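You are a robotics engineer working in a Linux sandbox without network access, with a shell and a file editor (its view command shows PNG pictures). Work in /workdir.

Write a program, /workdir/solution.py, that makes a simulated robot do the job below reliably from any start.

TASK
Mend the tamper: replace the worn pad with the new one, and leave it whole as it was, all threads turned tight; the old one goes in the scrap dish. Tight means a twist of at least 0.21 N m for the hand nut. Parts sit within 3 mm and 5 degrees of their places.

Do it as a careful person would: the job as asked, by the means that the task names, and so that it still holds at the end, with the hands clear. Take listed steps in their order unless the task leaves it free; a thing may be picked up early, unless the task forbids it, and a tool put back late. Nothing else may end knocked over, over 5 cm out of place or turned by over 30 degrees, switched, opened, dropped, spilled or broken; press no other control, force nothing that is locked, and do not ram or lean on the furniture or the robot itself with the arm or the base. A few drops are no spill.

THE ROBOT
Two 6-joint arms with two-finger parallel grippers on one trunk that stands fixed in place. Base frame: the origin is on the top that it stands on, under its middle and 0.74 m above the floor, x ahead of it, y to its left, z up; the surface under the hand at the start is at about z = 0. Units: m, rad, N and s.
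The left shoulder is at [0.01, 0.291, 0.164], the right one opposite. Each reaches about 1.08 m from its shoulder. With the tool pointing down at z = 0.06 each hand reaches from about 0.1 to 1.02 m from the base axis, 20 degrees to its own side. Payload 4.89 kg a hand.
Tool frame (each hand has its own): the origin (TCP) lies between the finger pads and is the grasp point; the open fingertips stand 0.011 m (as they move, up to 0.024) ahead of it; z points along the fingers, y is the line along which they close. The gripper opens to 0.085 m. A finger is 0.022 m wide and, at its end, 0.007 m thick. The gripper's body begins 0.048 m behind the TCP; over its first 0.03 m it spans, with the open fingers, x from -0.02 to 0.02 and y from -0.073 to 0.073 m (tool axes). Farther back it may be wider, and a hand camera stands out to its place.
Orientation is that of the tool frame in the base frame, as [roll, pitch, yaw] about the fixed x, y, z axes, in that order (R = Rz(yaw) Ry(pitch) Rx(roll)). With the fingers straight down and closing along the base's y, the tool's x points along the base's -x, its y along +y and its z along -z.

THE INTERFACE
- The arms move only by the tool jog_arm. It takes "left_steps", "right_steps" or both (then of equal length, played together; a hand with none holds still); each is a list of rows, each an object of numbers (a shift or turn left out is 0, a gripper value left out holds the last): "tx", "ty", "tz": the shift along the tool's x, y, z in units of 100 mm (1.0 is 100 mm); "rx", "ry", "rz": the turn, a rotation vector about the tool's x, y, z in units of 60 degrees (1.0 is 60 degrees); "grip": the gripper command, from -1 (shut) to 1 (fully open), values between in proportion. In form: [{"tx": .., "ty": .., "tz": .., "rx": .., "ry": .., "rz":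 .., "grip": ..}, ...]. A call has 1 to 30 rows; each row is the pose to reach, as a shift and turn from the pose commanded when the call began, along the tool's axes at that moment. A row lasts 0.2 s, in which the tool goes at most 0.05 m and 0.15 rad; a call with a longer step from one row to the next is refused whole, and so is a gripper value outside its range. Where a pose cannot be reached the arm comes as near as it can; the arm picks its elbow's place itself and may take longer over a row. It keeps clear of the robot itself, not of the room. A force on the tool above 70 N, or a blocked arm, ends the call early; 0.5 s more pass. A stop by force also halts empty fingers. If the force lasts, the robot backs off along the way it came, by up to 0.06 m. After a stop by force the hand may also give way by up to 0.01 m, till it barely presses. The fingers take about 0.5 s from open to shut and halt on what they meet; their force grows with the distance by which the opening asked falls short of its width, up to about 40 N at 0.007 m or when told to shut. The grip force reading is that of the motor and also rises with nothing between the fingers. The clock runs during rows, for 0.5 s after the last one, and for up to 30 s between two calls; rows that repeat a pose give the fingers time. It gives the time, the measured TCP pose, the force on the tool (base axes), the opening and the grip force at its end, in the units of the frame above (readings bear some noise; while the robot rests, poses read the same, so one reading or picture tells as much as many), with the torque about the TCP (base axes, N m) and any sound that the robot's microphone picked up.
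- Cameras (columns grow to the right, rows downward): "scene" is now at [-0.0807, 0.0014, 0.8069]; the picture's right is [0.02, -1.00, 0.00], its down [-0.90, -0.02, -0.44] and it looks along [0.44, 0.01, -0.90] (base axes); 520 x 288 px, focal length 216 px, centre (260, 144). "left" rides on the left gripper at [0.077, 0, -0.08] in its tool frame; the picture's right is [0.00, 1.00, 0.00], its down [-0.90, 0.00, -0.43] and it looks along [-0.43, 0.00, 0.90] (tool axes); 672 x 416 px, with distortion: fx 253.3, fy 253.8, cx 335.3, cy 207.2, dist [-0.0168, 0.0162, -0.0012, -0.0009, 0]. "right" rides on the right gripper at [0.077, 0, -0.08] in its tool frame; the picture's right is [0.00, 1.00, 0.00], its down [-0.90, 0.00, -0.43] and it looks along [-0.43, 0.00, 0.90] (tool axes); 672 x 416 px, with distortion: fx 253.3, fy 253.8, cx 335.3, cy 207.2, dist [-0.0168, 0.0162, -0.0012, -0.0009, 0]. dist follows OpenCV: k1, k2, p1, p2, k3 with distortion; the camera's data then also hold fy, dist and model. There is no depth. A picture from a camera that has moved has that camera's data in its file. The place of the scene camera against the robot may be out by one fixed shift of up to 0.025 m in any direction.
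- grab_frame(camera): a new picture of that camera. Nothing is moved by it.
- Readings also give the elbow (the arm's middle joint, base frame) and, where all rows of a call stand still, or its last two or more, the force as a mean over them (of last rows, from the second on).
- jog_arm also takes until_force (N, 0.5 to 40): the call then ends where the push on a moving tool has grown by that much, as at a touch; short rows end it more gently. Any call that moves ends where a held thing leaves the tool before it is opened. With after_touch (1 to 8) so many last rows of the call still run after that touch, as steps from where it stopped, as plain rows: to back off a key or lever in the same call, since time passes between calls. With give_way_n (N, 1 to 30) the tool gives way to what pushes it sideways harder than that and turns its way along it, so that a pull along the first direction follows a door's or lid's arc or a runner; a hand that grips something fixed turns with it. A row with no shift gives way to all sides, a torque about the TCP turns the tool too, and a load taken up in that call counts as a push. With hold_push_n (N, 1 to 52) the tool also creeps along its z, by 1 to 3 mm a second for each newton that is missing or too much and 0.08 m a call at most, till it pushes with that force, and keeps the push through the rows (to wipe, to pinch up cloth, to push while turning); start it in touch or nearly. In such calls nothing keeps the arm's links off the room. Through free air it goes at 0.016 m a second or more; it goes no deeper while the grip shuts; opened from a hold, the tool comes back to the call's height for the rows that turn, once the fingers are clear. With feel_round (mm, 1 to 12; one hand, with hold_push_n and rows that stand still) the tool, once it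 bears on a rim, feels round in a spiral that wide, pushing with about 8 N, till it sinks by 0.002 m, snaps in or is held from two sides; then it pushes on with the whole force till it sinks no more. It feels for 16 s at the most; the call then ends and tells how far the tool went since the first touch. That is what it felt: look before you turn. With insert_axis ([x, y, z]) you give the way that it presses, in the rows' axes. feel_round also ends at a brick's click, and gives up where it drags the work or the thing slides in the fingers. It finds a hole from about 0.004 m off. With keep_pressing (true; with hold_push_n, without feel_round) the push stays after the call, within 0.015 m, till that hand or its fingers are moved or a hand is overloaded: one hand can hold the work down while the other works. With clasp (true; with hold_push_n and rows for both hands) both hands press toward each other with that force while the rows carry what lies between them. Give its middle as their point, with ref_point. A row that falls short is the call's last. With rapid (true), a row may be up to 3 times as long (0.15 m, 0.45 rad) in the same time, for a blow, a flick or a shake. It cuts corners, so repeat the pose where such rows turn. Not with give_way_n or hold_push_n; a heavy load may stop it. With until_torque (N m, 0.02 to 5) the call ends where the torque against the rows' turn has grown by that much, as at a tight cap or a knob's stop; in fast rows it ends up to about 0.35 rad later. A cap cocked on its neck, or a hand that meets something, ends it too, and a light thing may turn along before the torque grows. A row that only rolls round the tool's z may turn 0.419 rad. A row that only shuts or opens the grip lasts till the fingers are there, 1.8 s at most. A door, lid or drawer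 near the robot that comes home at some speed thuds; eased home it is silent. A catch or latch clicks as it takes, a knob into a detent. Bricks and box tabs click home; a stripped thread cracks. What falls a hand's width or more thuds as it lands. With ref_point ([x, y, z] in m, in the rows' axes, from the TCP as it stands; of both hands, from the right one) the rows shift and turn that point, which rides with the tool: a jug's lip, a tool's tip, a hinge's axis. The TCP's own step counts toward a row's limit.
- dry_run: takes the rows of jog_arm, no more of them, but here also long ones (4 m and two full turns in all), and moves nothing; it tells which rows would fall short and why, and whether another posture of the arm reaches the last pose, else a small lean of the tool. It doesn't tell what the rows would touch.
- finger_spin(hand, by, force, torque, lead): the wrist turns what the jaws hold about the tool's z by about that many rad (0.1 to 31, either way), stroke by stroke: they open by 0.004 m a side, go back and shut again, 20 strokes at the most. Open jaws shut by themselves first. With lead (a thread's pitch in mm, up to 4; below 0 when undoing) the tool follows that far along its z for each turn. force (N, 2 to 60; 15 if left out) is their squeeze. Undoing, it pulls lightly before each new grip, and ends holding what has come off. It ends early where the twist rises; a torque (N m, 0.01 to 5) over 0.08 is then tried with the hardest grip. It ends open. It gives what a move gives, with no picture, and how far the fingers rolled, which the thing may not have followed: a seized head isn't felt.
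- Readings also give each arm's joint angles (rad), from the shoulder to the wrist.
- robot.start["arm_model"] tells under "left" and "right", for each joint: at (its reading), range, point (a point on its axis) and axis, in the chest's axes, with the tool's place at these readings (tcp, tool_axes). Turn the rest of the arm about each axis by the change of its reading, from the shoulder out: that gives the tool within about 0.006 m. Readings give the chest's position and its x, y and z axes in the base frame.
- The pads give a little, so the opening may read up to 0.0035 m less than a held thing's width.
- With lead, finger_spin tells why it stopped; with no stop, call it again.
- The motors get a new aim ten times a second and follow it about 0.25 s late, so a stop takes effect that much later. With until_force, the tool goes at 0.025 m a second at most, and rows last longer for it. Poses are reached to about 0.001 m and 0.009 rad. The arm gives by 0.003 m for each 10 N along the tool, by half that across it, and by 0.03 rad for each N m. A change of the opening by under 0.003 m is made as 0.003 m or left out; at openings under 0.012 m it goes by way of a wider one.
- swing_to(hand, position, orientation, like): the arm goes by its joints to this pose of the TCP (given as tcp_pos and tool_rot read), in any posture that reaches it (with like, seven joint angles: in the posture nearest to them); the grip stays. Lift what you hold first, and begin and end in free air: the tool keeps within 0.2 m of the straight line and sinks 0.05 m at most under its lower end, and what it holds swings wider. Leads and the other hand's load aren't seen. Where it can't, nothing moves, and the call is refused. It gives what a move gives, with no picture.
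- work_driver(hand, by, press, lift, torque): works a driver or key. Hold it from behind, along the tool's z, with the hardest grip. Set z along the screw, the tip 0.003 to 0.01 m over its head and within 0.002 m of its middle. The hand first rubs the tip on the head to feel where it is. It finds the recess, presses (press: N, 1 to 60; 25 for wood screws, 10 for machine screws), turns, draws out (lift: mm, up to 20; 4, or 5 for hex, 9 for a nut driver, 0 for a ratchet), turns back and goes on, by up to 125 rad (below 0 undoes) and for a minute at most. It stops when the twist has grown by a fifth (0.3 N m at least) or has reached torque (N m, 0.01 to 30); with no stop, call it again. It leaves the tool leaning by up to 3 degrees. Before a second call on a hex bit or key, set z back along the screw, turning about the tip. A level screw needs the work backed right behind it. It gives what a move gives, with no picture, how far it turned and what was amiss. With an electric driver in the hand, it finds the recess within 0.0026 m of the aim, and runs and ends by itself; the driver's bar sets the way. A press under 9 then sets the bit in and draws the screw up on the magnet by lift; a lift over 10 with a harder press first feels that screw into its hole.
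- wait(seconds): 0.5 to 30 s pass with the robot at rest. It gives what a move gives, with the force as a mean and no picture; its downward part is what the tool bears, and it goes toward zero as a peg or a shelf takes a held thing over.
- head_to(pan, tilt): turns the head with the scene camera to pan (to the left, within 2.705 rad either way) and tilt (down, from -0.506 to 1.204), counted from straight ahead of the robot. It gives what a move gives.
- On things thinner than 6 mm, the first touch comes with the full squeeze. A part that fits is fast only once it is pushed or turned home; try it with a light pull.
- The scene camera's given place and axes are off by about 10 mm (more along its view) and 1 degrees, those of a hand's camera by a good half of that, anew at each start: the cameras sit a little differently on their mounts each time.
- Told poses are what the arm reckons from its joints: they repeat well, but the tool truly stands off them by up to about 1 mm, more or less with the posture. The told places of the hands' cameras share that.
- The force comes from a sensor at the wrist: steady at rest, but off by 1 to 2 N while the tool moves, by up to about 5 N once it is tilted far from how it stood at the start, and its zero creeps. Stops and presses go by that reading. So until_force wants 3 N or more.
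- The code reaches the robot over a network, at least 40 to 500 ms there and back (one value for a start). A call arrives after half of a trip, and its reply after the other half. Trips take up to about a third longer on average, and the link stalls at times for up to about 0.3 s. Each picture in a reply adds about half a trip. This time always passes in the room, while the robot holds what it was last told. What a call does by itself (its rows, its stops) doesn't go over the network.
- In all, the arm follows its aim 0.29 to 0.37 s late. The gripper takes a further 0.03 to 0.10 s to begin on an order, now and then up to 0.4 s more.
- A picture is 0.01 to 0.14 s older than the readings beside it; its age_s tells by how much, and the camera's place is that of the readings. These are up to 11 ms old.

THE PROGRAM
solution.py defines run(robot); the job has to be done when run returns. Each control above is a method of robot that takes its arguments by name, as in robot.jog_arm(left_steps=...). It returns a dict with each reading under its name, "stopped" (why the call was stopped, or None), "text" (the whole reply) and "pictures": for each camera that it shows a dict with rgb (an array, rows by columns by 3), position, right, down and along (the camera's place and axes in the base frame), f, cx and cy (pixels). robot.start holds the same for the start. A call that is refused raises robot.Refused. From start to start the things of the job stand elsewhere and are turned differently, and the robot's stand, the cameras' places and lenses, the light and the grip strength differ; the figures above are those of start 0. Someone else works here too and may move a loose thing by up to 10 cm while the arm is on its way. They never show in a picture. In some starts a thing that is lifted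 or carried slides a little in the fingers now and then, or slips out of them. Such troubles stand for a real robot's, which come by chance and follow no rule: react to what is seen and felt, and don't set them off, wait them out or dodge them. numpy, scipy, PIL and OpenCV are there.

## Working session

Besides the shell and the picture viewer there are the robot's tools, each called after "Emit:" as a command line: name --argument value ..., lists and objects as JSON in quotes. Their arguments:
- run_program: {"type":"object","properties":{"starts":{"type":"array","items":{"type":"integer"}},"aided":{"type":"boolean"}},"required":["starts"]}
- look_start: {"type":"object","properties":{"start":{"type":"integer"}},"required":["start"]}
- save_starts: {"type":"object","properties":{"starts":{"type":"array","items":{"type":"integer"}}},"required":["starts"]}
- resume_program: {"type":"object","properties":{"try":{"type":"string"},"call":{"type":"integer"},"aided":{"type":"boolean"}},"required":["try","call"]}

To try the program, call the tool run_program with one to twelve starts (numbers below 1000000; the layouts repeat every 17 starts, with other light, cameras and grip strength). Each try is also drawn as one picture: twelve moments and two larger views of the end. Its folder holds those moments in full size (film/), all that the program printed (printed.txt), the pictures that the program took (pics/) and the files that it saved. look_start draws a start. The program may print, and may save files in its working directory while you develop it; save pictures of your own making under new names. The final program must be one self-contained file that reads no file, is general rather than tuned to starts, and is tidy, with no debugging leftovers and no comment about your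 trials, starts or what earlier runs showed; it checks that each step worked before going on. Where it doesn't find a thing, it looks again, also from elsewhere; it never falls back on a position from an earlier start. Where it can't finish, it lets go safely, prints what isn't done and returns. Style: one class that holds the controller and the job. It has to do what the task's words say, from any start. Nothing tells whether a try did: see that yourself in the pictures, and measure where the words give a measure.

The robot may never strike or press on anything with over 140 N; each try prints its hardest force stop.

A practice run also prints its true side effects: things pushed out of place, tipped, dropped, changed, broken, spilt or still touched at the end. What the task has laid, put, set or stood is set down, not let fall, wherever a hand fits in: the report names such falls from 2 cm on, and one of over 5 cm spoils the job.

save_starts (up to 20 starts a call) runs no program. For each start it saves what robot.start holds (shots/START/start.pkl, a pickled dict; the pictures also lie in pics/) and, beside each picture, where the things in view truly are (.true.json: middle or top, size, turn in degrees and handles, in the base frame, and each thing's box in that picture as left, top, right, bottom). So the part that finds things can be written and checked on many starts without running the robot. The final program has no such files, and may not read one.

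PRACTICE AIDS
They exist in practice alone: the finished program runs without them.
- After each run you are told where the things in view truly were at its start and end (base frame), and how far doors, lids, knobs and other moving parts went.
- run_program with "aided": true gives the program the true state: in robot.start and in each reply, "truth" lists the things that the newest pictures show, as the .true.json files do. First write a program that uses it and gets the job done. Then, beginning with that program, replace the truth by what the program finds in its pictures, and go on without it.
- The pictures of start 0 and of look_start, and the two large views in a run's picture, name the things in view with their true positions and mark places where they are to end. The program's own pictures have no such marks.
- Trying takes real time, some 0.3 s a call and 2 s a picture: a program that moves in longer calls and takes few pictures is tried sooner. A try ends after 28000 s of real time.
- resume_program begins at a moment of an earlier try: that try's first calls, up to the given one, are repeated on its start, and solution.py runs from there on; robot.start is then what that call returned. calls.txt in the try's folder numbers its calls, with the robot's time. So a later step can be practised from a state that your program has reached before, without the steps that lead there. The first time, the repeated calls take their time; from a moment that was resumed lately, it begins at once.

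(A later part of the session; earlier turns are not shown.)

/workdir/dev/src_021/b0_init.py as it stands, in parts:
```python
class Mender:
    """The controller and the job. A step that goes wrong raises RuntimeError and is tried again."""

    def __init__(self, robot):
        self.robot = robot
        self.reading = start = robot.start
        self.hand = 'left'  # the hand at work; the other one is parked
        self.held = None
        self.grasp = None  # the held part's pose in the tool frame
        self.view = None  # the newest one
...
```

Emit:
run_program --starts '[95,96,97,98,99,100,101,102,103,104,105,106]' --aided true

```text
start 95: the program ran to its end; ended at 538 s after 337 calls; force stops 0; side effects: none; picture: runs/021_start95/film.png
truly, at the start (base frame, m): setting plate middle [0.389, 0.162, 0.059], turned -80.0 degrees; pad middle [0.374, 0.245, 0.046], turned -80.0 degrees; pad middle [0.384, 0.189, 0.046], turned -80.0 degrees; pad middle [0.188, 0.074, 0.031], turned -142.0 degrees; pad middle [0.403, 0.079, 0.046], turned -80.0 degrees; guide bar middle [0.389, 0.162, 0.058], turned -80.0 degrees; top bar middle [0.389, 0.162, 0.095], turned -80.0 degrees; hand nut middle [0.366, 0.295, 0.11], turned -80.0 degrees; hand nut middle [0.412, 0.029, 0.11], turned -80.0 degrees; worn pad middle [0.393, 0.134, 0.046], turned -80.0 degrees; scrap dish top [0.193, -0.201, 0.004], turned -58.0 degrees; tamper leaflet middle [0.592, 0.122, 0.133], turned -95.0 degrees
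truly, at the end (base frame, m): setting plate middle [0.388, 0.162, 0.059], turned -80.0 degrees; pad middle [0.374, 0.245, 0.046], turned -80.0 degrees; pad middle [0.384, 0.189, 0.046], turned -80.0 degrees; pad middle [0.188, 0.074, 0.031], turned -142.0 degrees; pad middle [0.403, 0.079, 0.046], turned -80.0 degrees; guide bar middle [0.388, 0.162, 0.058], turned -80.0 degrees; top bar middle [0.388, 0.162, 0.095], turned -80.0 degrees; spacer middle [0.365, 0.295, 0.076], turned -80.0 degrees; spacer middle [0.411, 0.029, 0.076], turned -80.0 degrees; hand nut middle [0.188, 0.167, 0.009], turned -164.0 degrees; hand nut middle [0.402, -0.072, 0.009], turned -63.0 degrees; worn pad middle [0.393, 0.134, 0.046], turned -80.0 degrees; scrap dish top [0.193, -0.201, 0.004], turned -58.0 degrees
Stopped: no way to grip the top bar. Not done: take the tamper apart, put the worn pad in the scrap dish, fit the new pad, build the tamper up.
t=538 8 setbacks

start 96: the program ran to its end; ended at 910 s after 486 calls; force stops 0; side effects: none; picture: runs/021_start96/film.png
truly, at the start (base frame, m): setting plate middle [0.259, 0.113, 0.059], turned -112.0 degrees; pad middle [0.291, 0.191, 0.046], turned -112.0 degrees; pad middle [0.27, 0.139, 0.046], turned -112.0 degrees; pad middle [0.247, 0.326, 0.031], turned -111.0 degrees; pad middle [0.228, 0.035, 0.046], turned -112.0 degrees; guide bar middle [0.259, 0.113, 0.058], turned -112.0 degrees; top bar middle [0.259, 0.113, 0.095], turned -112.0 degrees; spacer middle [0.31, 0.238, 0.076], turned -112.0 degrees; hand nut middle [0.31, 0.238, 0.11], turned -112.0 degrees; hand nut middle [0.208, -0.012, 0.11], turned -112.0 degrees; worn pad middle [0.249, 0.087, 0.046], turned -112.0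 degrees; scrap dish top [0.206, -0.167, 0.004], turned -97.0 degrees; tamper leaflet middle [0.571, 0.161, 0.133], turned -93.0 degrees; guide bushes carton middle [0.645, 0.62, 0.03], turned -86.0 degrees; scrap dish middle [0.206, -0.167, 0.013], turned -97.0 degrees
truly, at the end (base frame, m): setting plate middle [0.259, 0.113, 0.059], turned -112.0 degrees; pad middle [0.291, 0.191, 0.046], turned -112.0 degrees; pad middle [0.27, 0.139, 0.046], turned -112.0 degrees; pad middle [0.249, 0.087, 0.046], turned 31.0 degrees; pad middle [0.228, 0.035, 0.046], turned -112.0 degrees; guide bar middle [0.165, 0.12, 0.006], turned -112.0 degrees; top bar middle [0.36, 0.07, 0.007], turned -112.0 degrees; spacer middle [0.428, 0.023, 0.012], turned -142.0 degrees; spacer middle [0.428, -0.167, 0.012], turned -142.0 degrees; hand nut middle [0.233, -0.154, 0.016], turned 63.0 degrees; hand nut middle [0.331, -0.168, 0.009], turned -16.0 degrees; worn pad middle [0.203, -0.177, 0.02], turned -54.0 degrees; scrap dish top [0.207, -0.168, 0.004], turned -97.0 degrees
all four recovered
t=910 6 setbacks

start 97: the program ran to its end; ended at 822 s after 455 calls; force stops 0; side effects: none; picture: runs/021_start97/film.png
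truly, at the start (base frame, m): setting plate middle [0.402, 0.114, 0.059], turned -73.0 degrees; pad middle [0.378, 0.195, 0.046], turned -73.0 degrees; pad middle [0.394, 0.141, 0.046], turned -73.0 degrees; pad middle [0.244, 0.389, 0.031], turned -34.0 degrees; pad middle [0.426, 0.034, 0.046], turned -73.0 degrees; guide bar middle [0.402, 0.114, 0.058], turned -73.0 degrees; top bar middle [0.402, 0.114, 0.095], turned -73.0 degrees; spacer middle [0.364, 0.244, 0.076], turned -73.0 degrees; hand nut middle [0.364, 0.244, 0.11], turned -73.0 degrees; hand nut middle [0.441, -0.015, 0.11], turned -73.0 degrees; worn pad middle [0.41, 0.087, 0.046], turned -73.0 degrees; scrap dish top [0.217, 0.155, 0.004], turned 92.0 degrees; tamper leaflet middle [0.624, 0.203, 0.133], turned -87.0 degrees; guide bushes carton middle [0.695, 0.62, 0.03], turned -86.0 degrees
truly, at the end (base frame, m): setting plate middle [0.402, 0.114, 0.059], turned -74.0 degrees; pad middle [0.378, 0.195, 0.046], turned -74.0 degrees; pad middle [0.394, 0.141, 0.046], turned -74.0 degrees; pad middle [0.41, 0.087, 0.046], turned 31.0 degrees; pad middle [0.426, 0.034, 0.046], turned -74.0 degrees; guide bar middle [0.453, 0.288, 0.006], turned -72.0 degrees; top bar middle [0.331, -0.118, 0.007], turned -77.0 degrees; spacer middle [0.308, 0.145, 0.012], turned -164.0 degrees; spacer middle [0.429, -0.143, 0.012], turned -74.0 degrees; hand nut middle [0.211, 0.118, 0.013], turned 79.0 degrees; hand nut middle [0.5, -0.095, 0.009], turned 21.0 degrees; worn pad middle [0.203, 0.147, 0.02], turned -114.0 degrees; scrap dish top [0.205, 0.149, 0.004], turned 99.0 degrees
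all four recovered
t=822 4 setbacks

start 98: the program ran to its end; ended at 581 s after 266 calls; force stops 0; side effects: none; picture: runs/021_start98/film.png
truly, at the start (base frame, m): setting plate middle [0.197, 0.059, 0.059], turned -87.0 degrees; pad middle [0.193, 0.143, 0.046], turned -87.0 degrees; pad middle [0.195, 0.087, 0.046], turned -87.0 degrees; pad middle [0.383, 0.362, 0.031], turned -167.0 degrees; pad middle [0.2, -0.025, 0.046], turned -87.0 degrees; guide bar middle [0.197, 0.059, 0.058], turned -87.0 degrees; top bar middle [0.197, 0.059, 0.095], turned -87.0 degrees; hand nut middle [0.19, 0.194, 0.11], turned -87.0 degrees; hand nut middle [0.203, -0.076, 0.11], turned -87.0 degrees; worn pad middle [0.198, 0.031, 0.046], turned -87.0 degrees; scrap dish top [0.392, -0.11, 0.004], turned 47.0 degrees; scrap dish middle [0.392, -0.11, 0.013], turned 47.0 degrees; tamper leaflet middle [0.664, 0.057, 0.133], turned -89.0 degrees; guide bushes carton middle [0.695, 0.62, 0.03], turned -86.0 degrees
truly, at the end (base frame, m): setting plate middle [0.196, 0.059, 0.059], turned -87.0 degrees; pad middle [0.193, 0.143, 0.046], turned -87.0 degrees; pad middle [0.195, 0.087, 0.046], turned -87.0 degrees; pad middle [0.383, 0.362, 0.031], turned -167.0 degrees; pad middle [0.2, -0.025, 0.046], turned -87.0 degrees; guide bar middle [0.196, 0.059, 0.058], turned -87.0 degrees; top bar middle [0.09, 0.069, 0.007], turned -85.0 degrees; spacer middle [0.19, 0.194, 0.076], turned -87.0 degrees; spacer middle [0.203, -0.076, 0.076], turned -87.0 degrees; hand nut middle [0.381, 0.145, 0.009], turned -68.0 degrees; hand nut middle [0.237, -0.168, 0.009], turned 8.0 degrees; worn pad middle [0.198, 0.031, 0.046], turned -87.0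 degrees; scrap dish top [0.392, -0.11, 0.004], turned 47.0 degrees
Stopped: no way to set the top bar down. Not done: take the tamper apart, put the worn pad in the scrap dish, fit the new pad, build the tamper up.
t=581 16 setbacks

start 99: the program ran to its end; ended at 1231 s after 587 calls; force stops 0; side effects: none; picture: runs/021_start99/film.png
truly, at the start (base frame, m): setting plate middle [0.229, 0.066, 0.059], turned -74.0 degrees; pad middle [0.206, 0.147, 0.046], turned -74.0 degrees; pad middle [0.221, 0.093, 0.046], turned -74.0 degrees; pad middle [0.421, 0.253, 0.031], turned -118.0 degrees; pad middle [0.252, -0.015, 0.046], turned -74.0 degrees; guide bar middle [0.229, 0.066, 0.058], turned -74.0 degrees; top bar middle [0.229, 0.066, 0.095], turned -74.0 degrees; hand nut middle [0.192, 0.196, 0.11], turned -74.0 degrees; hand nut middle [0.266, -0.064, 0.11], turned -74.0 degrees; worn pad middle [0.236, 0.039, 0.046], turned -74.0 degrees; scrap dish top [0.349, -0.208, 0.004], turned -119.0 degrees; tamper leaflet middle [0.622, 0.151, 0.133], turned -82.0 degrees; scrap dish middle [0.349, -0.208, 0.013], turned -119.0 degrees
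truly, at the end (base frame, m): setting plate middle [0.228, 0.066, 0.059], turned -74.0 degrees; pad middle [0.206, 0.146, 0.046], turned -74.0 degrees; pad middle [0.221, 0.093, 0.046], turned -74.0 degrees; pad middle [0.421, 0.253, 0.031], turned -118.0 degrees; pad middle [0.251, -0.015, 0.046], turned -74.0 degrees; guide bar middle [0.299, 0.093, 0.006], turned -73.0 degrees; top bar middle [0.332, 0.12, 0.007], turned -74.0 degrees; spacer middle [0.116, 0.12, 0.012], turned -74.0 degrees; spacer middle [0.261, -0.145, 0.012], turned -74.0 degrees; hand nut middle [0.428, 0.121, 0.009], turned 176.0 degrees; hand nut middle [0.452, -0.07, 0.009], turned 3.0 degrees; worn pad middle [0.236, 0.039, 0.046], turned -74.0 degrees; scrap dish top [0.349, -0.208, 0.004], turned -119.0 degrees
Stopped: no way to grip the guide bar. Not done: take the tamper apart, put the worn pad in the scrap dish, fit the new pad, build the tamper up.
t=1231 8 setbacks

start 100: the program ran to its end; ended at 1001 s after 550 calls; force stops 0; side effects: none; picture: runs/021_start100/film.png
truly, at the start (base frame, m): setting plate middle [0.263, 0.018, 0.059], turned -130.0 degrees; pad middle [0.317, 0.082, 0.046], turned -130.0 degrees; pad middle [0.281, 0.039, 0.046], turned -130.0 degrees; pad middle [0.271, 0.246, 0.031], turned -53.0 degrees; pad middle [0.208, -0.046, 0.046], turned -130.0 degrees; guide bar middle [0.263, 0.018, 0.058], turned -130.0 degrees; top bar middle [0.263, 0.018, 0.095], turned -130.0 degrees; hand nut middle [0.35, 0.12, 0.11], turned -130.0 degrees; hand nut middle [0.175, -0.085, 0.11], turned -130.0 degrees; worn pad middle [0.244, -0.004, 0.046], turned -130.0 degrees; scrap dish top [0.238, -0.269, 0.004], turned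 -79.0 degrees; tamper leaflet middle [0.576, 0.036, 0.133], turned -106.0 degrees
truly, at the end (base frame, m): setting plate middle [0.263, 0.018, 0.059], turned -130.0 degrees; pad middle [0.317, 0.082, 0.046], turned -130.0 degrees; pad middle [0.281, 0.039, 0.046], turned -130.0 degrees; pad middle [0.244, -0.003, 0.046], turned -95.0 degrees; pad middle [0.209, -0.046, 0.046], turned -132.0 degrees; guide bar middle [0.179, 0.069, 0.006], turned -131.0 degrees; top bar middle [0.356, -0.024, 0.007], turned -132.0 degrees; spacer middle [0.333, 0.216, 0.012], turned -160.0 degrees; spacer middle [0.116, -0.144, 0.012], turned -130.0 degrees; hand nut middle [0.224, -0.303, 0.013], turned 150.0 degrees; hand nut middle [0.355, -0.169, 0.009], turned -113.0 degrees; worn pad middle [0.239, -0.268, 0.035], turned -89.0 degrees; scrap dish top [0.238, -0.269, 0.004], turned -79.0 degrees
all four recovered
t=1001 9 setbacks

start 101: the program ran to its end; ended at 1192 s after 567 calls; force stops 0; side effects: none; picture: runs/021_start101/film.png
truly, at the start (base frame, m): setting plate middle [0.218, 0.095, 0.059], turned -85.0 degrees; pad middle [0.211, 0.178, 0.046], turned -85.0 degrees; pad middle [0.216, 0.123, 0.046], turned -85.0 degrees; pad middle [0.358, 0.065, 0.031], turned 3.0 degrees; pad middle [0.226, 0.011, 0.046], turned -85.0 degrees; guide bar middle [0.218, 0.095, 0.058], turned -85.0 degrees; top bar middle [0.218, 0.095, 0.095], turned -85.0 degrees; hand nut middle [0.206, 0.229, 0.11], turned -85.0 degrees; hand nut middle [0.23, -0.04, 0.11], turned -85.0 degrees; worn pad middle [0.221, 0.067, 0.046], turned -85.0 degrees; scrap dish top [0.185, -0.243, 0.004], turned -75.0 degrees; tamper leaflet middle [0.595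, -0.036, 0.133], turned -91.0 degrees; guide bushes carton middle [0.645, 0.57, 0.03], turned -86.0 degrees
truly, at the end (base frame, m): setting plate middle [0.218, 0.095, 0.059], turned -85.0 degrees; pad middle [0.211, 0.178, 0.046], turned -85.0 degrees; pad middle [0.216, 0.123, 0.046], turned -85.0 degrees; pad middle [0.22, 0.068, 0.046], turned -94.0 degrees; pad middle [0.225, 0.011, 0.046], turned -85.0 degrees; guide bar middle [0.11, 0.122, 0.006], turned -86.0 degrees; top bar middle [0.335, 0.287, 0.007], turned -93.0 degrees; spacer middle [0.357, -0.049, 0.012], turned -55.0 degrees; hand nut middle [0.038, -0.126, 0.009], turned 26.0 degrees; hand nut middle [0.31, -0.12, 0.009], turned 12.0 degrees; worn pad middle [0.185, -0.244, 0.035], turned 74.0 degrees; scrap dish top [0.185, -0.243, 0.004], turned -75.0 degrees
all four recovered
t=1192 8 setbacks

start 102: the program ran to its end; ended at 933 s after 455 calls; force stops 0; side effects: none; picture: runs/021_start102/film.png
truly, at the start (base frame, m): setting plate middle [0.267, 0.028, 0.059], turned -120.0 degrees; pad middle [0.309, 0.1, 0.046], turned -120.0 degrees; pad middle [0.281, 0.052, 0.046], turned -120.0 degrees; pad middle [0.138, 0.306, 0.031], turned 80.0 degrees; pad middle [0.226, -0.045, 0.046], turned -120.0 degrees; guide bar middle [0.267, 0.028, 0.058], turned -120.0 degrees; top bar middle [0.267, 0.028, 0.095], turned -120.0 degrees; hand nut middle [0.334, 0.145, 0.11], turned -120.0 degrees; hand nut middle [0.2, -0.09, 0.11], turned -120.0 degrees; worn pad middle [0.254, 0.003, 0.046], turned -120.0 degrees; scrap dish top [0.259, -0.265, 0.004], turned -112.0 degrees; tamper leaflet middle [0.562, 0.147, 0.133], turned -104.0 degrees
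truly, at the end (base frame, m): setting plate middle [0.267, 0.028, 0.059], turned -120.0 degrees; pad middle [0.309, 0.101, 0.046], turned -120.0 degrees; pad middle [0.281, 0.052, 0.046], turned -120.0 degrees; pad middle [0.254, 0.004, 0.046], turned 173.0 degrees; pad middle [0.225, -0.045, 0.046], turned -120.0 degrees; guide bar middle [0.356, 0.0, 0.006], turned 62.0 degrees; top bar middle [0.186, 0.121, 0.007], turned -121.0 degrees; hand nut middle [0.449, 0.27, 0.009], turned 158.0 degrees; hand nut middle [0.379, -0.119, 0.009], turned -22.0 degrees; worn pad middle [0.25, -0.268, 0.02], turned 94.0 degrees; scrap dish top [0.259, -0.265, 0.004], turned -112.0 degrees
all four recovered
nut drop the fingers did not close on the hand nut
t=933 4 setbacks

start 103: the program ran to its end; ended at 1179 s after 596 calls; force stops 0; side effects: none; picture: runs/021_start103/film.png
truly, at the start (base frame, m): setting plate middle [0.267, 0.038, 0.059], turned -67.0 degrees; pad middle [0.233, 0.115, 0.046], turned -67.0 degrees; pad middle [0.255, 0.063, 0.046], turned -67.0 degrees; pad middle [0.31, 0.251, 0.031], turned 33.0 degrees; pad middle [0.3, -0.04, 0.046], turned -67.0 degrees; guide bar middle [0.267, 0.038, 0.058], turned -67.0 degrees; top bar middle [0.267, 0.038, 0.095], turned -67.0 degrees; spacer middle [0.32, -0.086, 0.076], turned -67.0 degrees; hand nut middle [0.213, 0.161, 0.11], turned -67.0 degrees; hand nut middle [0.32, -0.086, 0.11], turned -67.0 degrees; worn pad middle [0.278, 0.012, 0.046], turned -67.0 degrees; scrap dish top [0.357, -0.246, 0.004], turned -89.0 degrees; tamper leaflet middle [0.541, 0.189, 0.133], turned -92.0 degrees; scrap dish middle [0.357, -0.246, 0.013], turned -89.0 degrees
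truly, at the end (base frame, m): setting plate middle [0.266, 0.037, 0.059], turned -67.0 degrees; pad middle [0.233, 0.114, 0.046], turned -67.0 degrees; pad middle [0.255, 0.063, 0.046], turned -67.0 degrees; pad middle [0.31, 0.251, 0.031], turned 33.0 degrees; pad middle [0.3, -0.04, 0.046], turned -67.0 degrees; guide bar middle [0.163, 0.102, 0.006], turned -65.0 degrees; top bar middle [0.187, -0.071, 0.007], turned -67.0 degrees; spacer middle [0.11, 0.146, 0.012], turned -59.0 degrees; hand nut middle [0.381, 0.191, 0.009], turned 31.0 degrees; hand nut middle [0.476, -0.143, 0.009], turned 27.0 degrees; worn pad middle [0.277, 0.012, 0.046], turned -67.0 degrees; scrap dish top [0.357, -0.246, 0.004], turned -89.0 degrees
Stopped: no way to grip the guide bar. Not done: take the tamper apart, put the worn pad in the scrap dish, fit the new pad, build the tamper up.
t=1179 8 setbacks

start 104: the program ran to its end; ended at 1592 s after 579 calls; force stops 0; side effects: none; picture: runs/021_start104/film.png
truly, at the start (base frame, m): setting plate middle [0.278, 0.047, 0.059], turned -106.0 degrees; pad middle [0.301, 0.127, 0.046], turned -106.0 degrees; pad middle [0.285, 0.074, 0.046], turned -106.0 degrees; pad middle [0.27, 0.348, 0.031], turned 84.0 degrees; pad middle [0.255, -0.034, 0.046], turned -106.0 degrees; guide bar middle [0.278, 0.047, 0.058], turned -106.0 degrees; top bar middle [0.278, 0.047, 0.095], turned -106.0 degrees; hand nut middle [0.314, 0.177, 0.11], turned -106.0 degrees; hand nut middle [0.241, -0.083, 0.11], turned -106.0 degrees; worn pad middle [0.27, 0.02, 0.046], turned -106.0 degrees; scrap dish top [0.281, -0.226, 0.004], turned -101.0 degrees; tamper leaflet middle [0.528, 0.144, 0.133], turned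 -93.0 degrees
truly, at the end (base frame, m): setting plate middle [0.278, 0.047, 0.059], turned -106.0 degrees; pad middle [0.3, 0.127, 0.046], turned -106.0 degrees; pad middle [0.285, 0.074, 0.046], turned -106.0 degrees; pad middle [0.158, 0.048, 0.022], turned 81.0 degrees; pad middle [0.255, -0.034, 0.046], turned -106.0 degrees; guide bar middle [0.365, 0.008, 0.006], turned -101.0 degrees; top bar middle [0.162, 0.095, 0.007], turned -102.0 degrees; spacer middle [0.38, 0.217, 0.012], turned -106.0 degrees; spacer middle [0.405, -0.119, 0.012], turned -135.0 degrees; hand nut middle [0.356, 0.263, 0.009], turned 20.0 degrees; hand nut middle [0.165, -0.145, 0.009], turned -87.0 degrees; worn pad middle [0.281, -0.227, 0.035], turned -54.0 degrees; scrap dish top [0.281, -0.226, 0.004], turned -101.0 degrees
Stopped: the fingers did not close on the new pad. Not done: fit the new pad, build the tamper up.
t=1591 6 setbacks

start 105: the program ran to its end; ended at 828 s after 489 calls; force stops 0; side effects: none; picture: runs/021_start105/film.png
truly, at the start (base frame, m): setting plate middle [0.406, 0.088, 0.059], turned -91.0 degrees; pad middle [0.408, 0.172, 0.046], turned -91.0 degrees; pad middle [0.407, 0.116, 0.046], turned -91.0 degrees; pad middle [0.27, 0.17, 0.031], turned -134.0 degrees; pad middle [0.404, 0.004, 0.046], turned -91.0 degrees; guide bar middle [0.406, 0.088, 0.058], turned -91.0 degrees; top bar middle [0.406, 0.088, 0.095], turned -91.0 degrees; hand nut middle [0.409, 0.223, 0.11], turned -91.0 degrees; hand nut middle [0.403, -0.047, 0.11], turned -91.0 degrees; worn pad middle [0.406, 0.06, 0.046], turned -91.0 degrees; scrap dish top [0.265, -0.095, 0.004], turned -107.0 degrees; tamper leaflet middle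 [0.661, 0.188, 0.133], turned -92.0 degrees; scrap dish middle [0.265, -0.095, 0.013], turned -107.0 degrees; guide bushes carton middle [0.695, 0.62, 0.03], turned -86.0 degrees
truly, at the end (base frame, m): setting plate middle [0.406, 0.088, 0.059], turned -91.0 degrees; pad middle [0.408, 0.172, 0.046], turned -91.0 degrees; pad middle [0.406, 0.116, 0.046], turned -91.0 degrees; pad middle [0.405, 0.06, 0.046], turned -111.0 degrees; pad middle [0.404, 0.004, 0.046], turned -91.0 degrees; guide bar middle [0.14, 0.119, 0.006], turned -90.0 degrees; top bar middle [0.38, 0.431, 0.007], turned -55.0 degrees; spacer middle [0.524, -0.073, 0.012], turned -91.0 degrees; hand nut middle [0.216, -0.088, 0.013], turned 22.0 degrees; hand nut middle [0.403, -0.143, 0.009], turned -64.0 degrees; worn pad middle [0.252, -0.097, 0.035], turned 47.0 degrees; scrap dish top [0.249, -0.096, 0.004], turned -100.0 degrees
all four recovered
t=828 6 setbacks

start 106: the program ran to its end; ended at 1226 s after 590 calls; force stops 0; side effects: none; picture: runs/021_start106/film.png
truly, at the start (base frame, m): setting plate middle [0.228, 0.056, 0.059], turned -116.0 degrees; pad middle [0.265, 0.132, 0.046], turned -116.0 degrees; pad middle [0.24, 0.081, 0.046], turned -116.0 degrees; pad middle [0.35, 0.288, 0.031], turned 98.0 degrees; pad middle [0.191, -0.019, 0.046], turned -116.0 degrees; guide bar middle [0.228, 0.056, 0.058], turned -116.0 degrees; top bar middle [0.228, 0.056, 0.095], turned -116.0 degrees; hand nut middle [0.288, 0.177, 0.11], turned -116.0 degrees; hand nut middle [0.168, -0.065, 0.11], turned -116.0 degrees; worn pad middle [0.215, 0.031, 0.046], turned -116.0 degrees; scrap dish top [0.309, -0.259, 0.004], turned -108.0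 degrees; tamper leaflet middle [0.523, 0.009, 0.133], turned -98.0 degrees; scrap dish middle [0.309, -0.259, 0.013], turned -108.0 degrees
truly, at the end (base frame, m): 
Stopped: no way to grip the guide bar. Not done: take the tamper apart, put the worn pad in the scrap dish, fit the new pad, build the tamper up.
t=1226 8 setbacks
```

```bash
cd /workdir; head -30 /tmp/mon.txt; pkill -f "seq 1 60"; for k in $(seq 95 106); do echo "== $k"; grep "DROP\|!!" runs/021_start$k/log.txt | cut -c1-130 | sed 's/RuntimeError//' ; done
```

```text
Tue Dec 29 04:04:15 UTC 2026
%CPU     ELAPSED COMMAND
 0.3    22:01:07 /process_api --firecracker-init --addr 0.0.0.0:2024 --max-ws-buffer-size 32768 --block-local-connection
 0.2       54:07 [kdamond.0]
 0.0    22:01:02 line_io_tools/binary_backend --uid 1000 --gid 1000 --startup-timeout 60 --env {"AWS_CA_BUNDLE": "/etc/s
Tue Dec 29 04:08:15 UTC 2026
%CPU     ELAPSED COMMAND
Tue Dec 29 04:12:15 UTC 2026
%CPU     ELAPSED COMMAND
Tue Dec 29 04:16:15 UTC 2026
%CPU     ELAPSED COMMAND
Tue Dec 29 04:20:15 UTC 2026
%CPU     ELAPSED COMMAND
== 95
 344.9   !! reach_for(top bar, None) ('no way to grip the top bar')
 364.8   !! reach_for(top bar, None) ('no way to grip the top bar')
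 387.0   !! reach_for(top bar, None) ('no way to grip the top bar')
 428.8   !! reach_for(top bar, None) ('no way to grip the top bar')
 453.1   !! reach_for(top bar, None) ('no way to grip the top bar')
 476.1   !! reach_for(top bar, None) ('no way to grip the top bar')
 505.2   !! reach_for(top bar, None) ('no way to grip the top bar')
 530.1   !! reach_for(top bar, None) ('no way to grip the top bar')
== 96
 368.8  DROP top bar lean
 373.0  !! bring(top bar, None) ('the top bar slipped out of the fingers')
 492.9  DROP guide bar near
 497.1  !! bring(guide bar, None) ('the guide bar slipped out of the fingers')
 589.6  DROP worn pad beside
 593.2  !! bring(worn pad, scrap dish) ('the worn pad slipped out of the fingers')
 692.4  DROP new pad edge
 696.1  !! bring(new pad, tamper) ('the new pad slipped out of the fingers')
 803.2  !! bring(new pad, tamper) ('the new pad has to be stood on the table first')
 812.6    !! rise(-0.055, 0.002, until_force=5) ('the new pad slipped out of the fingers')
 902.5 DROP nut dish
== 97
 383.9  DROP top bar lean
 387.8  !! bring(top bar, None) ('the top bar slipped out of the fingers')
 520.3  DROP guide bar near
 524.1  !! bring(guide bar, None) ('the guide bar slipped out of the fingers')
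 633.9  DROP worn pad edge
 638.0  !! bring(worn pad, scrap dish) ('the worn pad slipped out of the fingers')
 720.5  DROP new pad beside
 724.5  !! bring(new pad, tamper) ('the new pad slipped out of the fingers')
 812.0 DROP nut dish
== 98
 412.4   !! approach(<generator object butter) ('the top bar slipped out of the fingers')
 498.1    !! carry_to(None) ('no way to set the top bar down')
 504.9    !! carry_to(None) ('no way to set the top bar down')
 508.7    !! carry_to(None) ('no way to set the top bar down')
 512.3    !! carry_to(None) ('no way to set the top bar down')
 515.9    !! carry_to(None) ('no way to set the top bar down')
 519.6    !! carry_to(None) ('no way to set the top bar down')
 523.2    !! carry_to(None) ('no way to set the top bar down')
 526.8     !! carry_to(None) ('no way to set the top bar down')
 530.7     !! carry_to(None) ('no way to set the top bar down')
 534.3     !! carry_to(None) ('no way to set the top bar down')
 538.0     !! carry_to(None) ('no way to set the top bar down')
 541.7     !! carry_to(None) ('no way to set the top bar down')
 545.3     !! carry_to(None) ('no way to set the top bar down')
 549.0     !! carry_to(None) ('no way to set the top bar down')
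 552.8     !! carry_to(None) ('no way to set the top bar down')
== 99
 449.6  DROP top bar near
 454.3  !! bring(top bar, None) ('the top bar slipped out of the fingers')
 629.1  DROP guide bar near
 633.7  !! bring(guide bar, None) ('the guide bar slipped out of the fingers')
 684.7   !! reach_for(guide bar, None) ('no way to grip the guide bar')
 763.9   !! reach_for(guide bar, None) ('no way to grip the guide bar')
 863.3   !! reach_for(guide bar, None) ('no way to grip the guide bar')
 960.9   !! reach_for(guide bar, None) ('no way to grip the guide bar')
1067.9   !! reach_for(guide bar, None) ('no way to grip the guide bar')
1216.3   !! reach_for(guide bar, None) ('no way to grip the guide bar')
== 100
 331.9  DROP top bar near
 335.3  !! bring(top bar, None) ('the top bar slipped out of the fingers')
 383.2    !! rise(0.06, 0.01, until_force=15) ('the top bar slipped out of the fingers')
 491.0  DROP guide bar near
 494.8  !! bring(guide bar, None) ('the guide bar slipped out of the fingers')
 585.5  DROP worn pad on
 588.8  !! bring(worn pad, scrap dish) ('the worn pad slipped out of the fingers')
 600.2   !! reach_for(worn pad, scrap dish) ('the fingers met something on their way to the worn pad')
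 617.0   !! reach_for(worn pad, scrap dish) ('the fingers met something on their way to the worn pad')
 633.8   !! reach_for(worn pad, scrap dish) ('the fingers met something on their way to the worn pad')
 717.5  DROP new pad edge
 720.9  !! bring(new pad, tamper) ('the new pad slipped out of the fingers')
 903.8  !! bring(new pad, tamper) ('the new pad has to be stood on the table first')
 990.6 DROP nut dish
== 101
 404.3  DROP top bar near
 408.8  !! bring(top bar, None) ('the top bar slipped out of the fingers')
 592.3  DROP guide bar near
 596.5  !! bring(guide bar, None) ('the guide bar slipped out of the fingers')
 713.0  DROP worn pad on
 717.2  !! bring(worn pad, scrap dish) ('the worn pad slipped out of the fingers')
 849.4  DROP new pad beside
 853.6  !! bring(new pad, tamper) ('the new pad slipped out of the fingers')
 956.8  !! bring(new pad, tamper) ('the new pad has to be stood on the table first')
 995.1   !! reach_for(new pad, tamper) ('the fingers met something on their way to the new pad')
1029.0  !! bring(new pad, tamper) ('the new pad has to be stood on the table first')
1077.1  !! bring(new pad, tamper) ('the new pad has to be stood on the table first')
1173.3 DROP nut dish
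== 102
 404.8  DROP top bar lean
 409.5  !! bring(top bar, None) ('the top bar slipped out of the fingers')
 555.4  DROP guide bar lean
 559.7  !! bring(guide bar, None) ('the guide bar slipped out of the fingers')
 680.6  DROP worn pad edge
 685.1  !! bring(worn pad, scrap dish) ('the worn pad slipped out of the fingers')
 826.4  DROP new pad edge
 830.7  !! bring(new pad, tamper) ('the new pad slipped out of the fingers')
== 103
 397.2  DROP top bar lean
 401.5  !! bring(top bar, None) ('the top bar slipped out of the fingers')
 539.7  DROP guide bar near
 543.8  !! bring(guide bar, None) ('the guide bar slipped out of the fingers')
 620.8   !! reach_for(guide bar, None) ('no way to grip the guide bar')
 747.9   !! reach_for(guide bar, None) ('no way to grip the guide bar')
 853.8   !! reach_for(guide bar, None) ('no way to grip the guide bar')
 953.4   !! reach_for(guide bar, None) ('no way to grip the guide bar')
1063.6   !! reach_for(guide bar, None) ('no way to grip the guide bar')
1168.8   !! reach_for(guide bar, None) ('no way to grip the guide bar')
== 104
 390.4  DROP top bar near
 394.5  !! bring(top bar, None) ('the top bar slipped out of the fingers')
 552.5  DROP guide bar near
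 557.2  !! bring(guide bar, None) ('the guide bar slipped out of the fingers')
 659.8  DROP worn pad on
 663.9  !! bring(worn pad, scrap dish) ('the worn pad slipped out of the fingers')
 754.2    !! carry_to(scrap dish) ('no way to set the worn pad down')
 828.2  DROP new pad edge
 832.2  !! bring(new pad, tamper) ('the new pad slipped out of the fingers')
1580.4  !! bring(new pad, tamper) ('the fingers did not close on the new pad')
== 105
 358.6  DROP top bar near
 362.1  !! bring(top bar, None) ('the top bar slipped out of the fingers')
 383.4   !! reach_for(top bar, None) ('the fingers met something on their way to the top bar')
 528.3  DROP guide bar near
 531.8  !! bring(guide bar, None) ('the guide bar slipped out of the fingers')
 625.5  DROP worn pad beside
 629.4  !! bring(worn pad, scrap dish) ('the worn pad slipped out of the fingers')
 656.8   !! lay_down(scrap dish) ('the worn pad touched too early on its way down')
 730.9  DROP new pad beside
 734.4  !! bring(new pad, tamper) ('the new pad slipped out of the fingers')
 819.8 DROP nut dish
== 106
 340.2  DROP top bar lean
 343.6  !! bring(top bar, None) ('the top bar slipped out of the fingers')
 466.6   !! reach_for(top bar, None) ('no way to grip the top bar')
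 611.9  DROP guide bar near
 615.2  !! bring(guide bar, None) ('the guide bar slipped out of the fingers')
 669.4   !! reach_for(guide bar, None) ('no way to grip the guide bar')
 847.2   !! reach_for(guide bar, None) ('no way to grip the guide bar')
 971.9   !! reach_for(guide bar, None) ('no way to grip the guide bar')
1039.4   !! reach_for(guide bar, None) ('no way to grip the guide bar')
1217.4   !! reach_for(guide bar, None) ('no way to grip the guide bar')
```

```bash
cd /workdir; grep -v "in_reach" runs/021_start95/log.txt | sed -n '/bring(top bar/,$p' | head -70 | cut -c1-190; grep "find(leaflet\|refine(leaflet\|find(scrap\|find(new" runs/021_start95/log.txt
```

```text
 325.3 bring(top bar, None)
 325.3  reach_for(top bar, None)
 325.3   approach(<generator object Mender)
 325.3   .. -> None right <0.4040 -0.0717 0.0897 h176.1 t0.0> F [0.6, -0.1, -0.4] T -0.01 g 0.048
 325.3   approach(<generator object Mender)
 325.3   .. -> None right <0.4040 -0.0717 0.0897 h176.1 t0.0> F [0.6, -0.1, -0.4] T -0.01 g 0.048
 325.3   find(tamper)
 325.3    approach(<generator object Mender)
 329.8    .. -> [<0.4674 0.1764 0.3000 h-180.0 t0.0>] right <0.4663 0.1763 0.2988 h-180.0 t0.1> F [0.5, -0.4, 0.3] T 0.0 g 0.0475
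 329.8    LOOK 24 call 173 leaflet d(19.9 -137.1 0.0) y68.5 t0
 329.8    approach(<generator object Mender)
 331.9    .. -> [<0.3100 0.1479 0.3000 h-180.0 t0.0>] right <0.3100 0.1476 0.3003 h-180.0 t0.2> F [0.9, 0.3, -0.1] T 0.01 g 0.0475
 331.9    LOOK 25 call 176 leaflet d(19.9 -137.1 0.0) y68.5 t0
 331.9    recognise(tamper, [view view]) -> True <0.3887 0.1624 0.0000 h-80.1 t0.0>
 331.9   find(tamper) -> None <0.3887 0.1624 0.0000 h-80.1 t0.0>
 331.9   approach(<generator object Mender)
 331.9   .. -> None right <0.3100 0.1476 0.3003 h-180.0 t0.2> F [0.9, 0.3, -0.1] T 0.01 g 0.0475
 331.9   approach(<generator object Mender)
 331.9   .. -> None right <0.3100 0.1476 0.3003 h-180.0 t0.2> F [0.9, 0.3, -0.1] T 0.01 g 0.0475
 331.9   find(tamper)
 331.9    approach(<generator object Mender)
 335.9    .. -> [<0.4675 0.1761 0.3000 h-180.0 t0.0>] right <0.4688 0.1769 0.2999 h-180.0 t0.1> F [0.7, -0.2, 0.0] T -0.01 g 0.0475
 335.9    LOOK 26 call 179 leaflet d(19.9 -137.1 0.0) y68.5 t0
 335.9    approach(<generator object Mender)
 338.4    .. -> [<0.3099 0.1487 0.3000 h-180.0 t0.0>] right <0.3096 0.1491 0.3003 h-180.0 t0.2> F [0.5, -0.1, -0.1] T -0.01 g 0.048
 338.4    LOOK 27 call 182 leaflet d(19.9 -137.1 0.0) y68.5 t0
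 338.4    recognise(tamper, [view view]) -> True <0.3890 0.1624 -0.0000 h-80.1 t0.0>
 338.4   find(tamper) -> None <0.3890 0.1624 -0.0000 h-80.1 t0.0>
 338.4   approach(<generator object Mender)
 338.4   .. -> None right <0.3096 0.1491 0.3003 h-180.0 t0.2> F [0.5, -0.1, -0.1] T -0.01 g 0.048
 338.4   approach(<generator object Mender)
 338.4   .. -> None right <0.3096 0.1491 0.3003 h-180.0 t0.2> F [0.5, -0.1, -0.1] T -0.01 g 0.048
 338.4   find(tamper)
 338.4    approach(<generator object Mender)
 342.6    .. -> [<0.4678 0.1761 0.3000 h-180.0 t0.0>] right <0.4679 0.1763 0.3002 h-180.0 t0.1> F [0.2, 0.2, 0.5] T -0.01 g 0.048
 342.6    LOOK 28 call 185 leaflet d(19.9 -137.1 0.0) y68.5 t0
 342.6    approach(<generator object Mender)
 344.9    .. -> [<0.3102 0.1487 0.3000 h-180.0 t0.0>] right <0.3100 0.1481 0.3001 h-180.0 t0.2> F [0.9, 0.1, -0.3] T 0.02 g 0.0475
 344.9    LOOK 29 call 188 leaflet d(19.9 -137.1 0.0) y68.5 t0
 344.9    recognise(tamper, [view view]) -> True <0.3886 0.1621 0.0000 h-80.1 t0.0>
 344.9   find(tamper) -> None <0.3886 0.1621 0.0000 h-80.1 t0.0>
 344.9   !! reach_for(top bar, None) RuntimeError('no way to grip the top bar')
 344.9 recover()
 347.9  set_gap(0.0475) -> None right <0.3098 0.1481 0.3002 h-180.0 t0.1> F [1.1, 0.2, -0.1] T 0.01 g 0.0475
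 349.0  rise(0, 0.01, until_force=30) -> False right <0.3098 0.1481 0.3002 h-180.0 t0.1> F [0.9, 0.1, 0.0] T 0.01 g 0.0475
 349.0 CALL 190
 349.0 bring(top bar, None)
 349.0  reach_for(top bar, None)
 349.0   approach(<generator object Mender)
 349.0   .. -> None right <0.3098 0.1481 0.3002 h-180.0 t0.1> F [0.9, 0.1, 0.0] T 0.01 g 0.0475
 349.0   approach(<generator object Mender)
 349.0   .. -> None right <0.3098 0.1481 0.3002 h-180.0 t0.1> F [0.9, 0.1, 0.0] T 0.01 g 0.0475
 349.0   find(top bar)
 349.0    approach(<generator object Mender)
 351.3    .. -> [<0.4675 0.1758 0.3000 h-180.0 t0.0>] right <0.4681 0.1762 0.3003 h-180.0 t0.1> F [0.1, 0.0, -0.1] T 0.0 g 0.0475
 351.3    LOOK 30 call 193 leaflet d(19.9 -137.1 0.0) y68.5 t0
 351.3    approach(<generator object Mender)
 353.6    .. -> [<0.3098 0.1484 0.3000 h-180.0 t0.0>] right <0.3100 0.1482 0.3007 h-180.0 t0.2> F [0.5, 0.6, 0.7] T 0.01 g 0.0475
 353.6    LOOK 31 call 196 leaflet d(19.9 -137.1 0.0) y68.5 t0
 353.6   find(top bar) -> None <0.3886 0.1621 0.0880 h-80.1 t0.0>
 353.6   approach(<generator object Mender)
 353.6   .. -> None right <0.3100 0.1482 0.3007 h-180.0 t0.2> F [0.5, 0.6, 0.7] T 0.01 g 0.0475
 353.6   approach(<generator object Mender)
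 353.6   .. -> None right <0.3100 0.1482 0.3007 h-180.0 t0.2> F [0.5, 0.6, 0.7] T 0.01 g 0.0475
 353.6   find(tamper)
 353.6    approach(<generator object Mender)
 355.9    .. -> [<0.4675 0.1758 0.3000 h-180.0 t0.0>] right <0.4669 0.1760 0.2995 h-180.0 t0.1> F [-0.1, 0.2, -0.3] T -0.01 g 0.0475
 355.9    LOOK 32 call 199 leaflet d(19.9 -137.1 0.0) y68.5 t0
 355.9    approach(<generator object Mender)
 358.0    .. -> [<0.3098 0.1484 0.3000 h-180.0 t0.0>] right <0.3099 0.1477 0.3002 h-180.0 t0.2> F [0.4, 0.2, 0.2] T 0.01 g 0.048
  56.2  find(leaflet, [13])
  56.2  find(leaflet, [13]) -> None <0.5721 0.2591 0.0005 h-163.5 t0.0>
 103.7  refine(leaflet, [20], 0.01) -> 0.1729 <0.5721 0.2591 0.0005 h-163.5 t0.0>
 103.7  find(scrap dish, [view view])
 103.7  find(scrap dish, [view view]) -> None <0.1945 -0.1992 -0.0000 h-58.0 t0.0>
 103.7  find(new pad, [view view])
 103.7  find(new pad, [view view]) -> None <0.1886 0.0756 0.0000 h-0.0 t0.0>
```

```bash
cd /workdir; grep -v "in_reach" runs/021_start98/log.txt | sed -n '/slipped/,$p' | head -90 | cut -c1-190
```

```text
 412.4   !! approach(<generator object butter) RuntimeError('the top bar slipped out of the fingers')
 412.4 recover()
 413.6  set_gap(0.04) -> None right <0.1303 0.0422 0.0662 h92.1 t0.2> F [-0.1, 0.4, 0.1] T -0.02 g 0.0401
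 418.9  rise(0.1038, 0.01, until_force=30) -> False right <0.1298 0.0414 0.1701 h92.1 t0.2> F [0.2, 0.4, -0.5] T -0.04 g 0.0401
 418.9 CALL 200
 418.9 bring(top bar, None)
 418.9  reach_for(top bar, None)
 418.9   approach(<generator object Mender)
 418.9   .. -> None right <0.1298 0.0414 0.1701 h92.1 t0.2> F [0.2, 0.4, -0.5] T -0.04 g 0.0401
 418.9   approach(<generator object Mender)
 418.9   .. -> None right <0.1298 0.0414 0.1701 h92.1 t0.2> F [0.2, 0.4, -0.5] T -0.04 g 0.0401
 418.9   find(top bar)
 418.9    approach(<generator object Mender)
 421.4    .. -> [<0.2103 0.0459 0.3000 h90.0 t0.0>] right <0.2099 0.0457 0.3005 h90.0 t0.3> F [0.1, 0.1, 0.0] T -0.02 g 0.0401
 421.4    LOOK 32 call 203 
 421.4    approach(<generator object Mender)
 421.4    .. -> None right <0.2099 0.0457 0.3005 h90.0 t0.3> F [0.1, 0.1, 0.0] T -0.02 g 0.0401
 421.4    approach(<generator object Mender)
 426.1    .. -> [<0.3200 0.0000 0.3800 h-0.0 t25.8>] right <0.3198 -0.0001 0.3812 h0.2 t25.8> F [0.1, -0.2, 0.7] T -0.02 g 0.0401
 426.1    LOOK 33 call 206 
 426.1    recognise(top bar, [view view]) -> True <0.1320 0.0426 0.0000 h-87.4 t0.0>
 426.1    approach(<generator object Mender)
 431.6    .. -> [<0.2119 0.0462 0.3000 h30.0 t0.0>] right <0.2116 0.0457 0.3000 h30.3 t0.4> F [0.5, 0.3, -0.3] T 0.0 g 0.0401
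 431.6    LOOK 34 call 209 
 431.6    approach(<generator object Mender)
 431.6    .. -> None right <0.2116 0.0457 0.3000 h30.3 t0.4> F [0.5, 0.3, -0.3] T 0.0 g 0.0401
 431.6    recognise(top bar, [view view]) -> True <0.1320 0.0426 -0.0000 h-87.4 t0.0>
 431.6   find(top bar) -> None <0.1320 0.0426 -0.0000 h-87.4 t0.0>
 431.6   approach(<generator object Mender)
 431.6   .. -> None right <0.2116 0.0457 0.3000 h30.3 t0.4> F [0.5, 0.3, -0.3] T 0.0 g 0.0401
 431.6   approach(<generator object Mender)
 431.6   .. -> None right <0.2116 0.0457 0.3000 h30.3 t0.4> F [0.5, 0.3, -0.3] T 0.0 g 0.0401
 431.6   find(top bar)
 431.6    approach(<generator object Mender)
 436.1    .. -> [<0.2120 0.0462 0.3000 h30.0 t0.0>] right <0.2114 0.0468 0.2999 h29.8 t0.2> F [0.4, 0.1, 0.2] T 0.0 g 0.0401
 436.1    LOOK 35 call 212 
 436.1    approach(<generator object Mender)
 436.1    .. -> None right <0.2114 0.0468 0.2999 h29.8 t0.2> F [0.4, 0.1, 0.2] T 0.0 g 0.0401
 436.1    approach(<generator object Mender)
 439.2    .. -> [<0.3200 0.0000 0.3800 h-0.0 t25.8>] right <0.3202 -0.0017 0.3792 h-0.2 t25.9> F [-0.5, -0.8, 0.8] T -0.06 g 0.0401
 439.2    LOOK 36 call 215 
 439.2    recognise(top bar, [view view]) -> True <0.1321 0.0427 0.0000 h-87.4 t0.0>
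 439.2    approach(<generator object Mender)
 444.5    .. -> [<0.2120 0.0464 0.3000 h30.0 t0.0>] right <0.2123 0.0476 0.3003 h29.5 t0.1> F [0.4, 0.6, 0.5] T 0.0 g 0.0401
 444.5    LOOK 37 call 218 
 444.5    approach(<generator object Mender)
 444.5    .. -> None right <0.2123 0.0476 0.3003 h29.5 t0.1> F [0.4, 0.6, 0.5] T 0.0 g 0.0401
 444.5    recognise(top bar, [view view]) -> True <0.1322 0.0424 0.0000 h-87.4 t0.0>
 444.5   find(top bar) -> None <0.1322 0.0424 0.0000 h-87.4 t0.0>
 444.5   approach(<generator object Mender)
 450.7   .. -> [3] right <0.1323 0.0419 0.2405 h89.9 t0.1> F [0.8, 0.4, -0.1] T -0.01 g 0.0401
 452.0   set_gap(0) -> None right <0.1324 0.0419 0.2404 h90.4 t0.1> F [0.7, 0.4, 0.2] T -0.01 g 0.0
 454.1   move(<0.1322 0.0424 0.0530 h90.0 t0.0>) -> False right <0.1319 0.0427 0.0538 h89.8 t0.4> F [0.3, 0.1, -0.2] T 0.01 g 0.0
 457.0   rise(-0.02185, 0.002, until_force=5) -> True right <0.1320 0.0430 0.0380 h89.8 t0.2> F [0.0, 0.5, 1.4] T 0.01 g 0.0
 460.8   move(<0.0887 0.0680 0.0380 h89.8 t0.2>, 0.004, hold_push_n=12) -> False right <0.0902 0.0677 0.0380 h89.7 t0.1> F [3.1, -4.5, 13.1] T -0.02 g 0.0
 462.3   rise(0.06) -> False right <0.0891 0.0674 0.0928 h89.8 t0.3> F [-0.2, 0.6, -0.5] T -0.02 g 0.0
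 462.3   find(top bar)
 462.3    approach(<generator object Mender)
 465.1    .. -> [<0.1688 0.0710 0.3000 h60.0 t0.0>] right <0.1701 0.0721 0.2997 h59.7 t0.4> F [0.4, 0.1, -0.4] T -0.02 g 0.0
 465.1    LOOK 38 call 228 
 465.1    approach(<generator object Mender)
 465.1    .. -> None right <0.1701 0.0721 0.2997 h59.7 t0.4> F [0.4, 0.1, -0.4] T -0.02 g 0.0
 465.1    approach(<generator object Mender)
 469.0    .. -> [<0.3200 0.0000 0.3800 h-0.0 t25.8>] right <0.3197 0.0006 0.3805 h0.1 t25.9> F [0.0, -0.2, 1.1] T -0.02 g 0.0
 469.0    LOOK 39 call 231 
 469.0    recognise(top bar, [view view]) -> True <0.0899 0.0667 0.0000 h-84.5 t0.0>
 469.0    approach(<generator object Mender)
 474.3    .. -> [<0.1696 0.0743 0.3000 h30.0 t0.0>] right <0.1699 0.0749 0.2985 h30.3 t0.0> F [0.1, 0.3, -0.1] T 0.01 g 0.0
 474.3    LOOK 40 call 234 
 474.3    approach(<generator object Mender)
 474.3    .. -> None right <0.1699 0.0749 0.2985 h30.3 t0.0> F [0.1, 0.3, -0.1] T 0.01 g 0.0
 474.3    recognise(top bar, [view view]) -> True <0.0898 0.0665 0.0000 h-84.5 t0.0>
 474.3   find(top bar) -> None <0.0898 0.0665 0.0000 h-84.5 t0.0>
 474.3   approach(<generator object Mender)
 480.5   .. -> [<0.0898 0.0665 0.2400 h95.5 t0.0> <0.0898 0.0665 0.0260 h95.5 t0.0>] right <0.0895 0.0672 0.2406 h95.0 t0.4> F [0.4, 0.1, 0.6] T 0.02 g 0.0
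 482.0   set_gap(0.048) -> None right <0.0895 0.0672 0.2406 h94.9 t0.4> F [0.3, 0.1, 0.0] T 0.01 g 0.0485
 482.0   LOOK 41 call 238 
 482.0   refine(top bar, [view]) -> 0.918 <0.0904 0.0665 0.0000 h-84.6 t0.0>
 484.5   move(<0.0904 0.0665 0.0860 h95.4 t0.0>) -> False right <0.0897 0.0655 0.0854 h95.4 t0.5> F [0.0, 0.0, 0.6] T 0.01 g 0.0485
 484.5   LOOK 42 call 240 
 484.5   refine(top bar, [view view], 0.002) -> 0.7987 <0.0902 0.0667 0.0000 h-84.6 t0.0>
 489.1   settle(<0.0902 0.0667 0.0860 h95.4 t0.0>) -> None right <0.0908 0.0666 0.0856 h95.4 t0.3> F [-0.2, 0.5, 0.3] T 0.0 g 0.0485
 492.6   rise(-0.0596, 0.01, until_force=8) -> False right <0.0898 0.0671 0.0256 h95.4 t0.3> F [0.0, 0.3, 0.2] T 0.01 g 0.0485
 494.5  set_gap(0) -> None right <0.0897 0.0670 0.0257 h95.4 t0.3> F [-0.3, -0.3, 0.2] T 0.05 g 0.03
 494.5  lift(top bar)
 498.1   rise(0.06, 0.01, until_force=15) -> False right <0.0901 0.0678 0.0853 h95.4 t0.2> F [0.0, 0.7, -3.9] T -0.05 g 0.03
 498.1  lay_down(None)
 498.1   carry_to(None)
 498.1    approach(<generator object Mender)
 498.1    .. -> None right <0.0901 0.0678 0.0853 h95.4 t0.2> F [0.0, 0.7, -3.9] T -0.05 g 0.03
```

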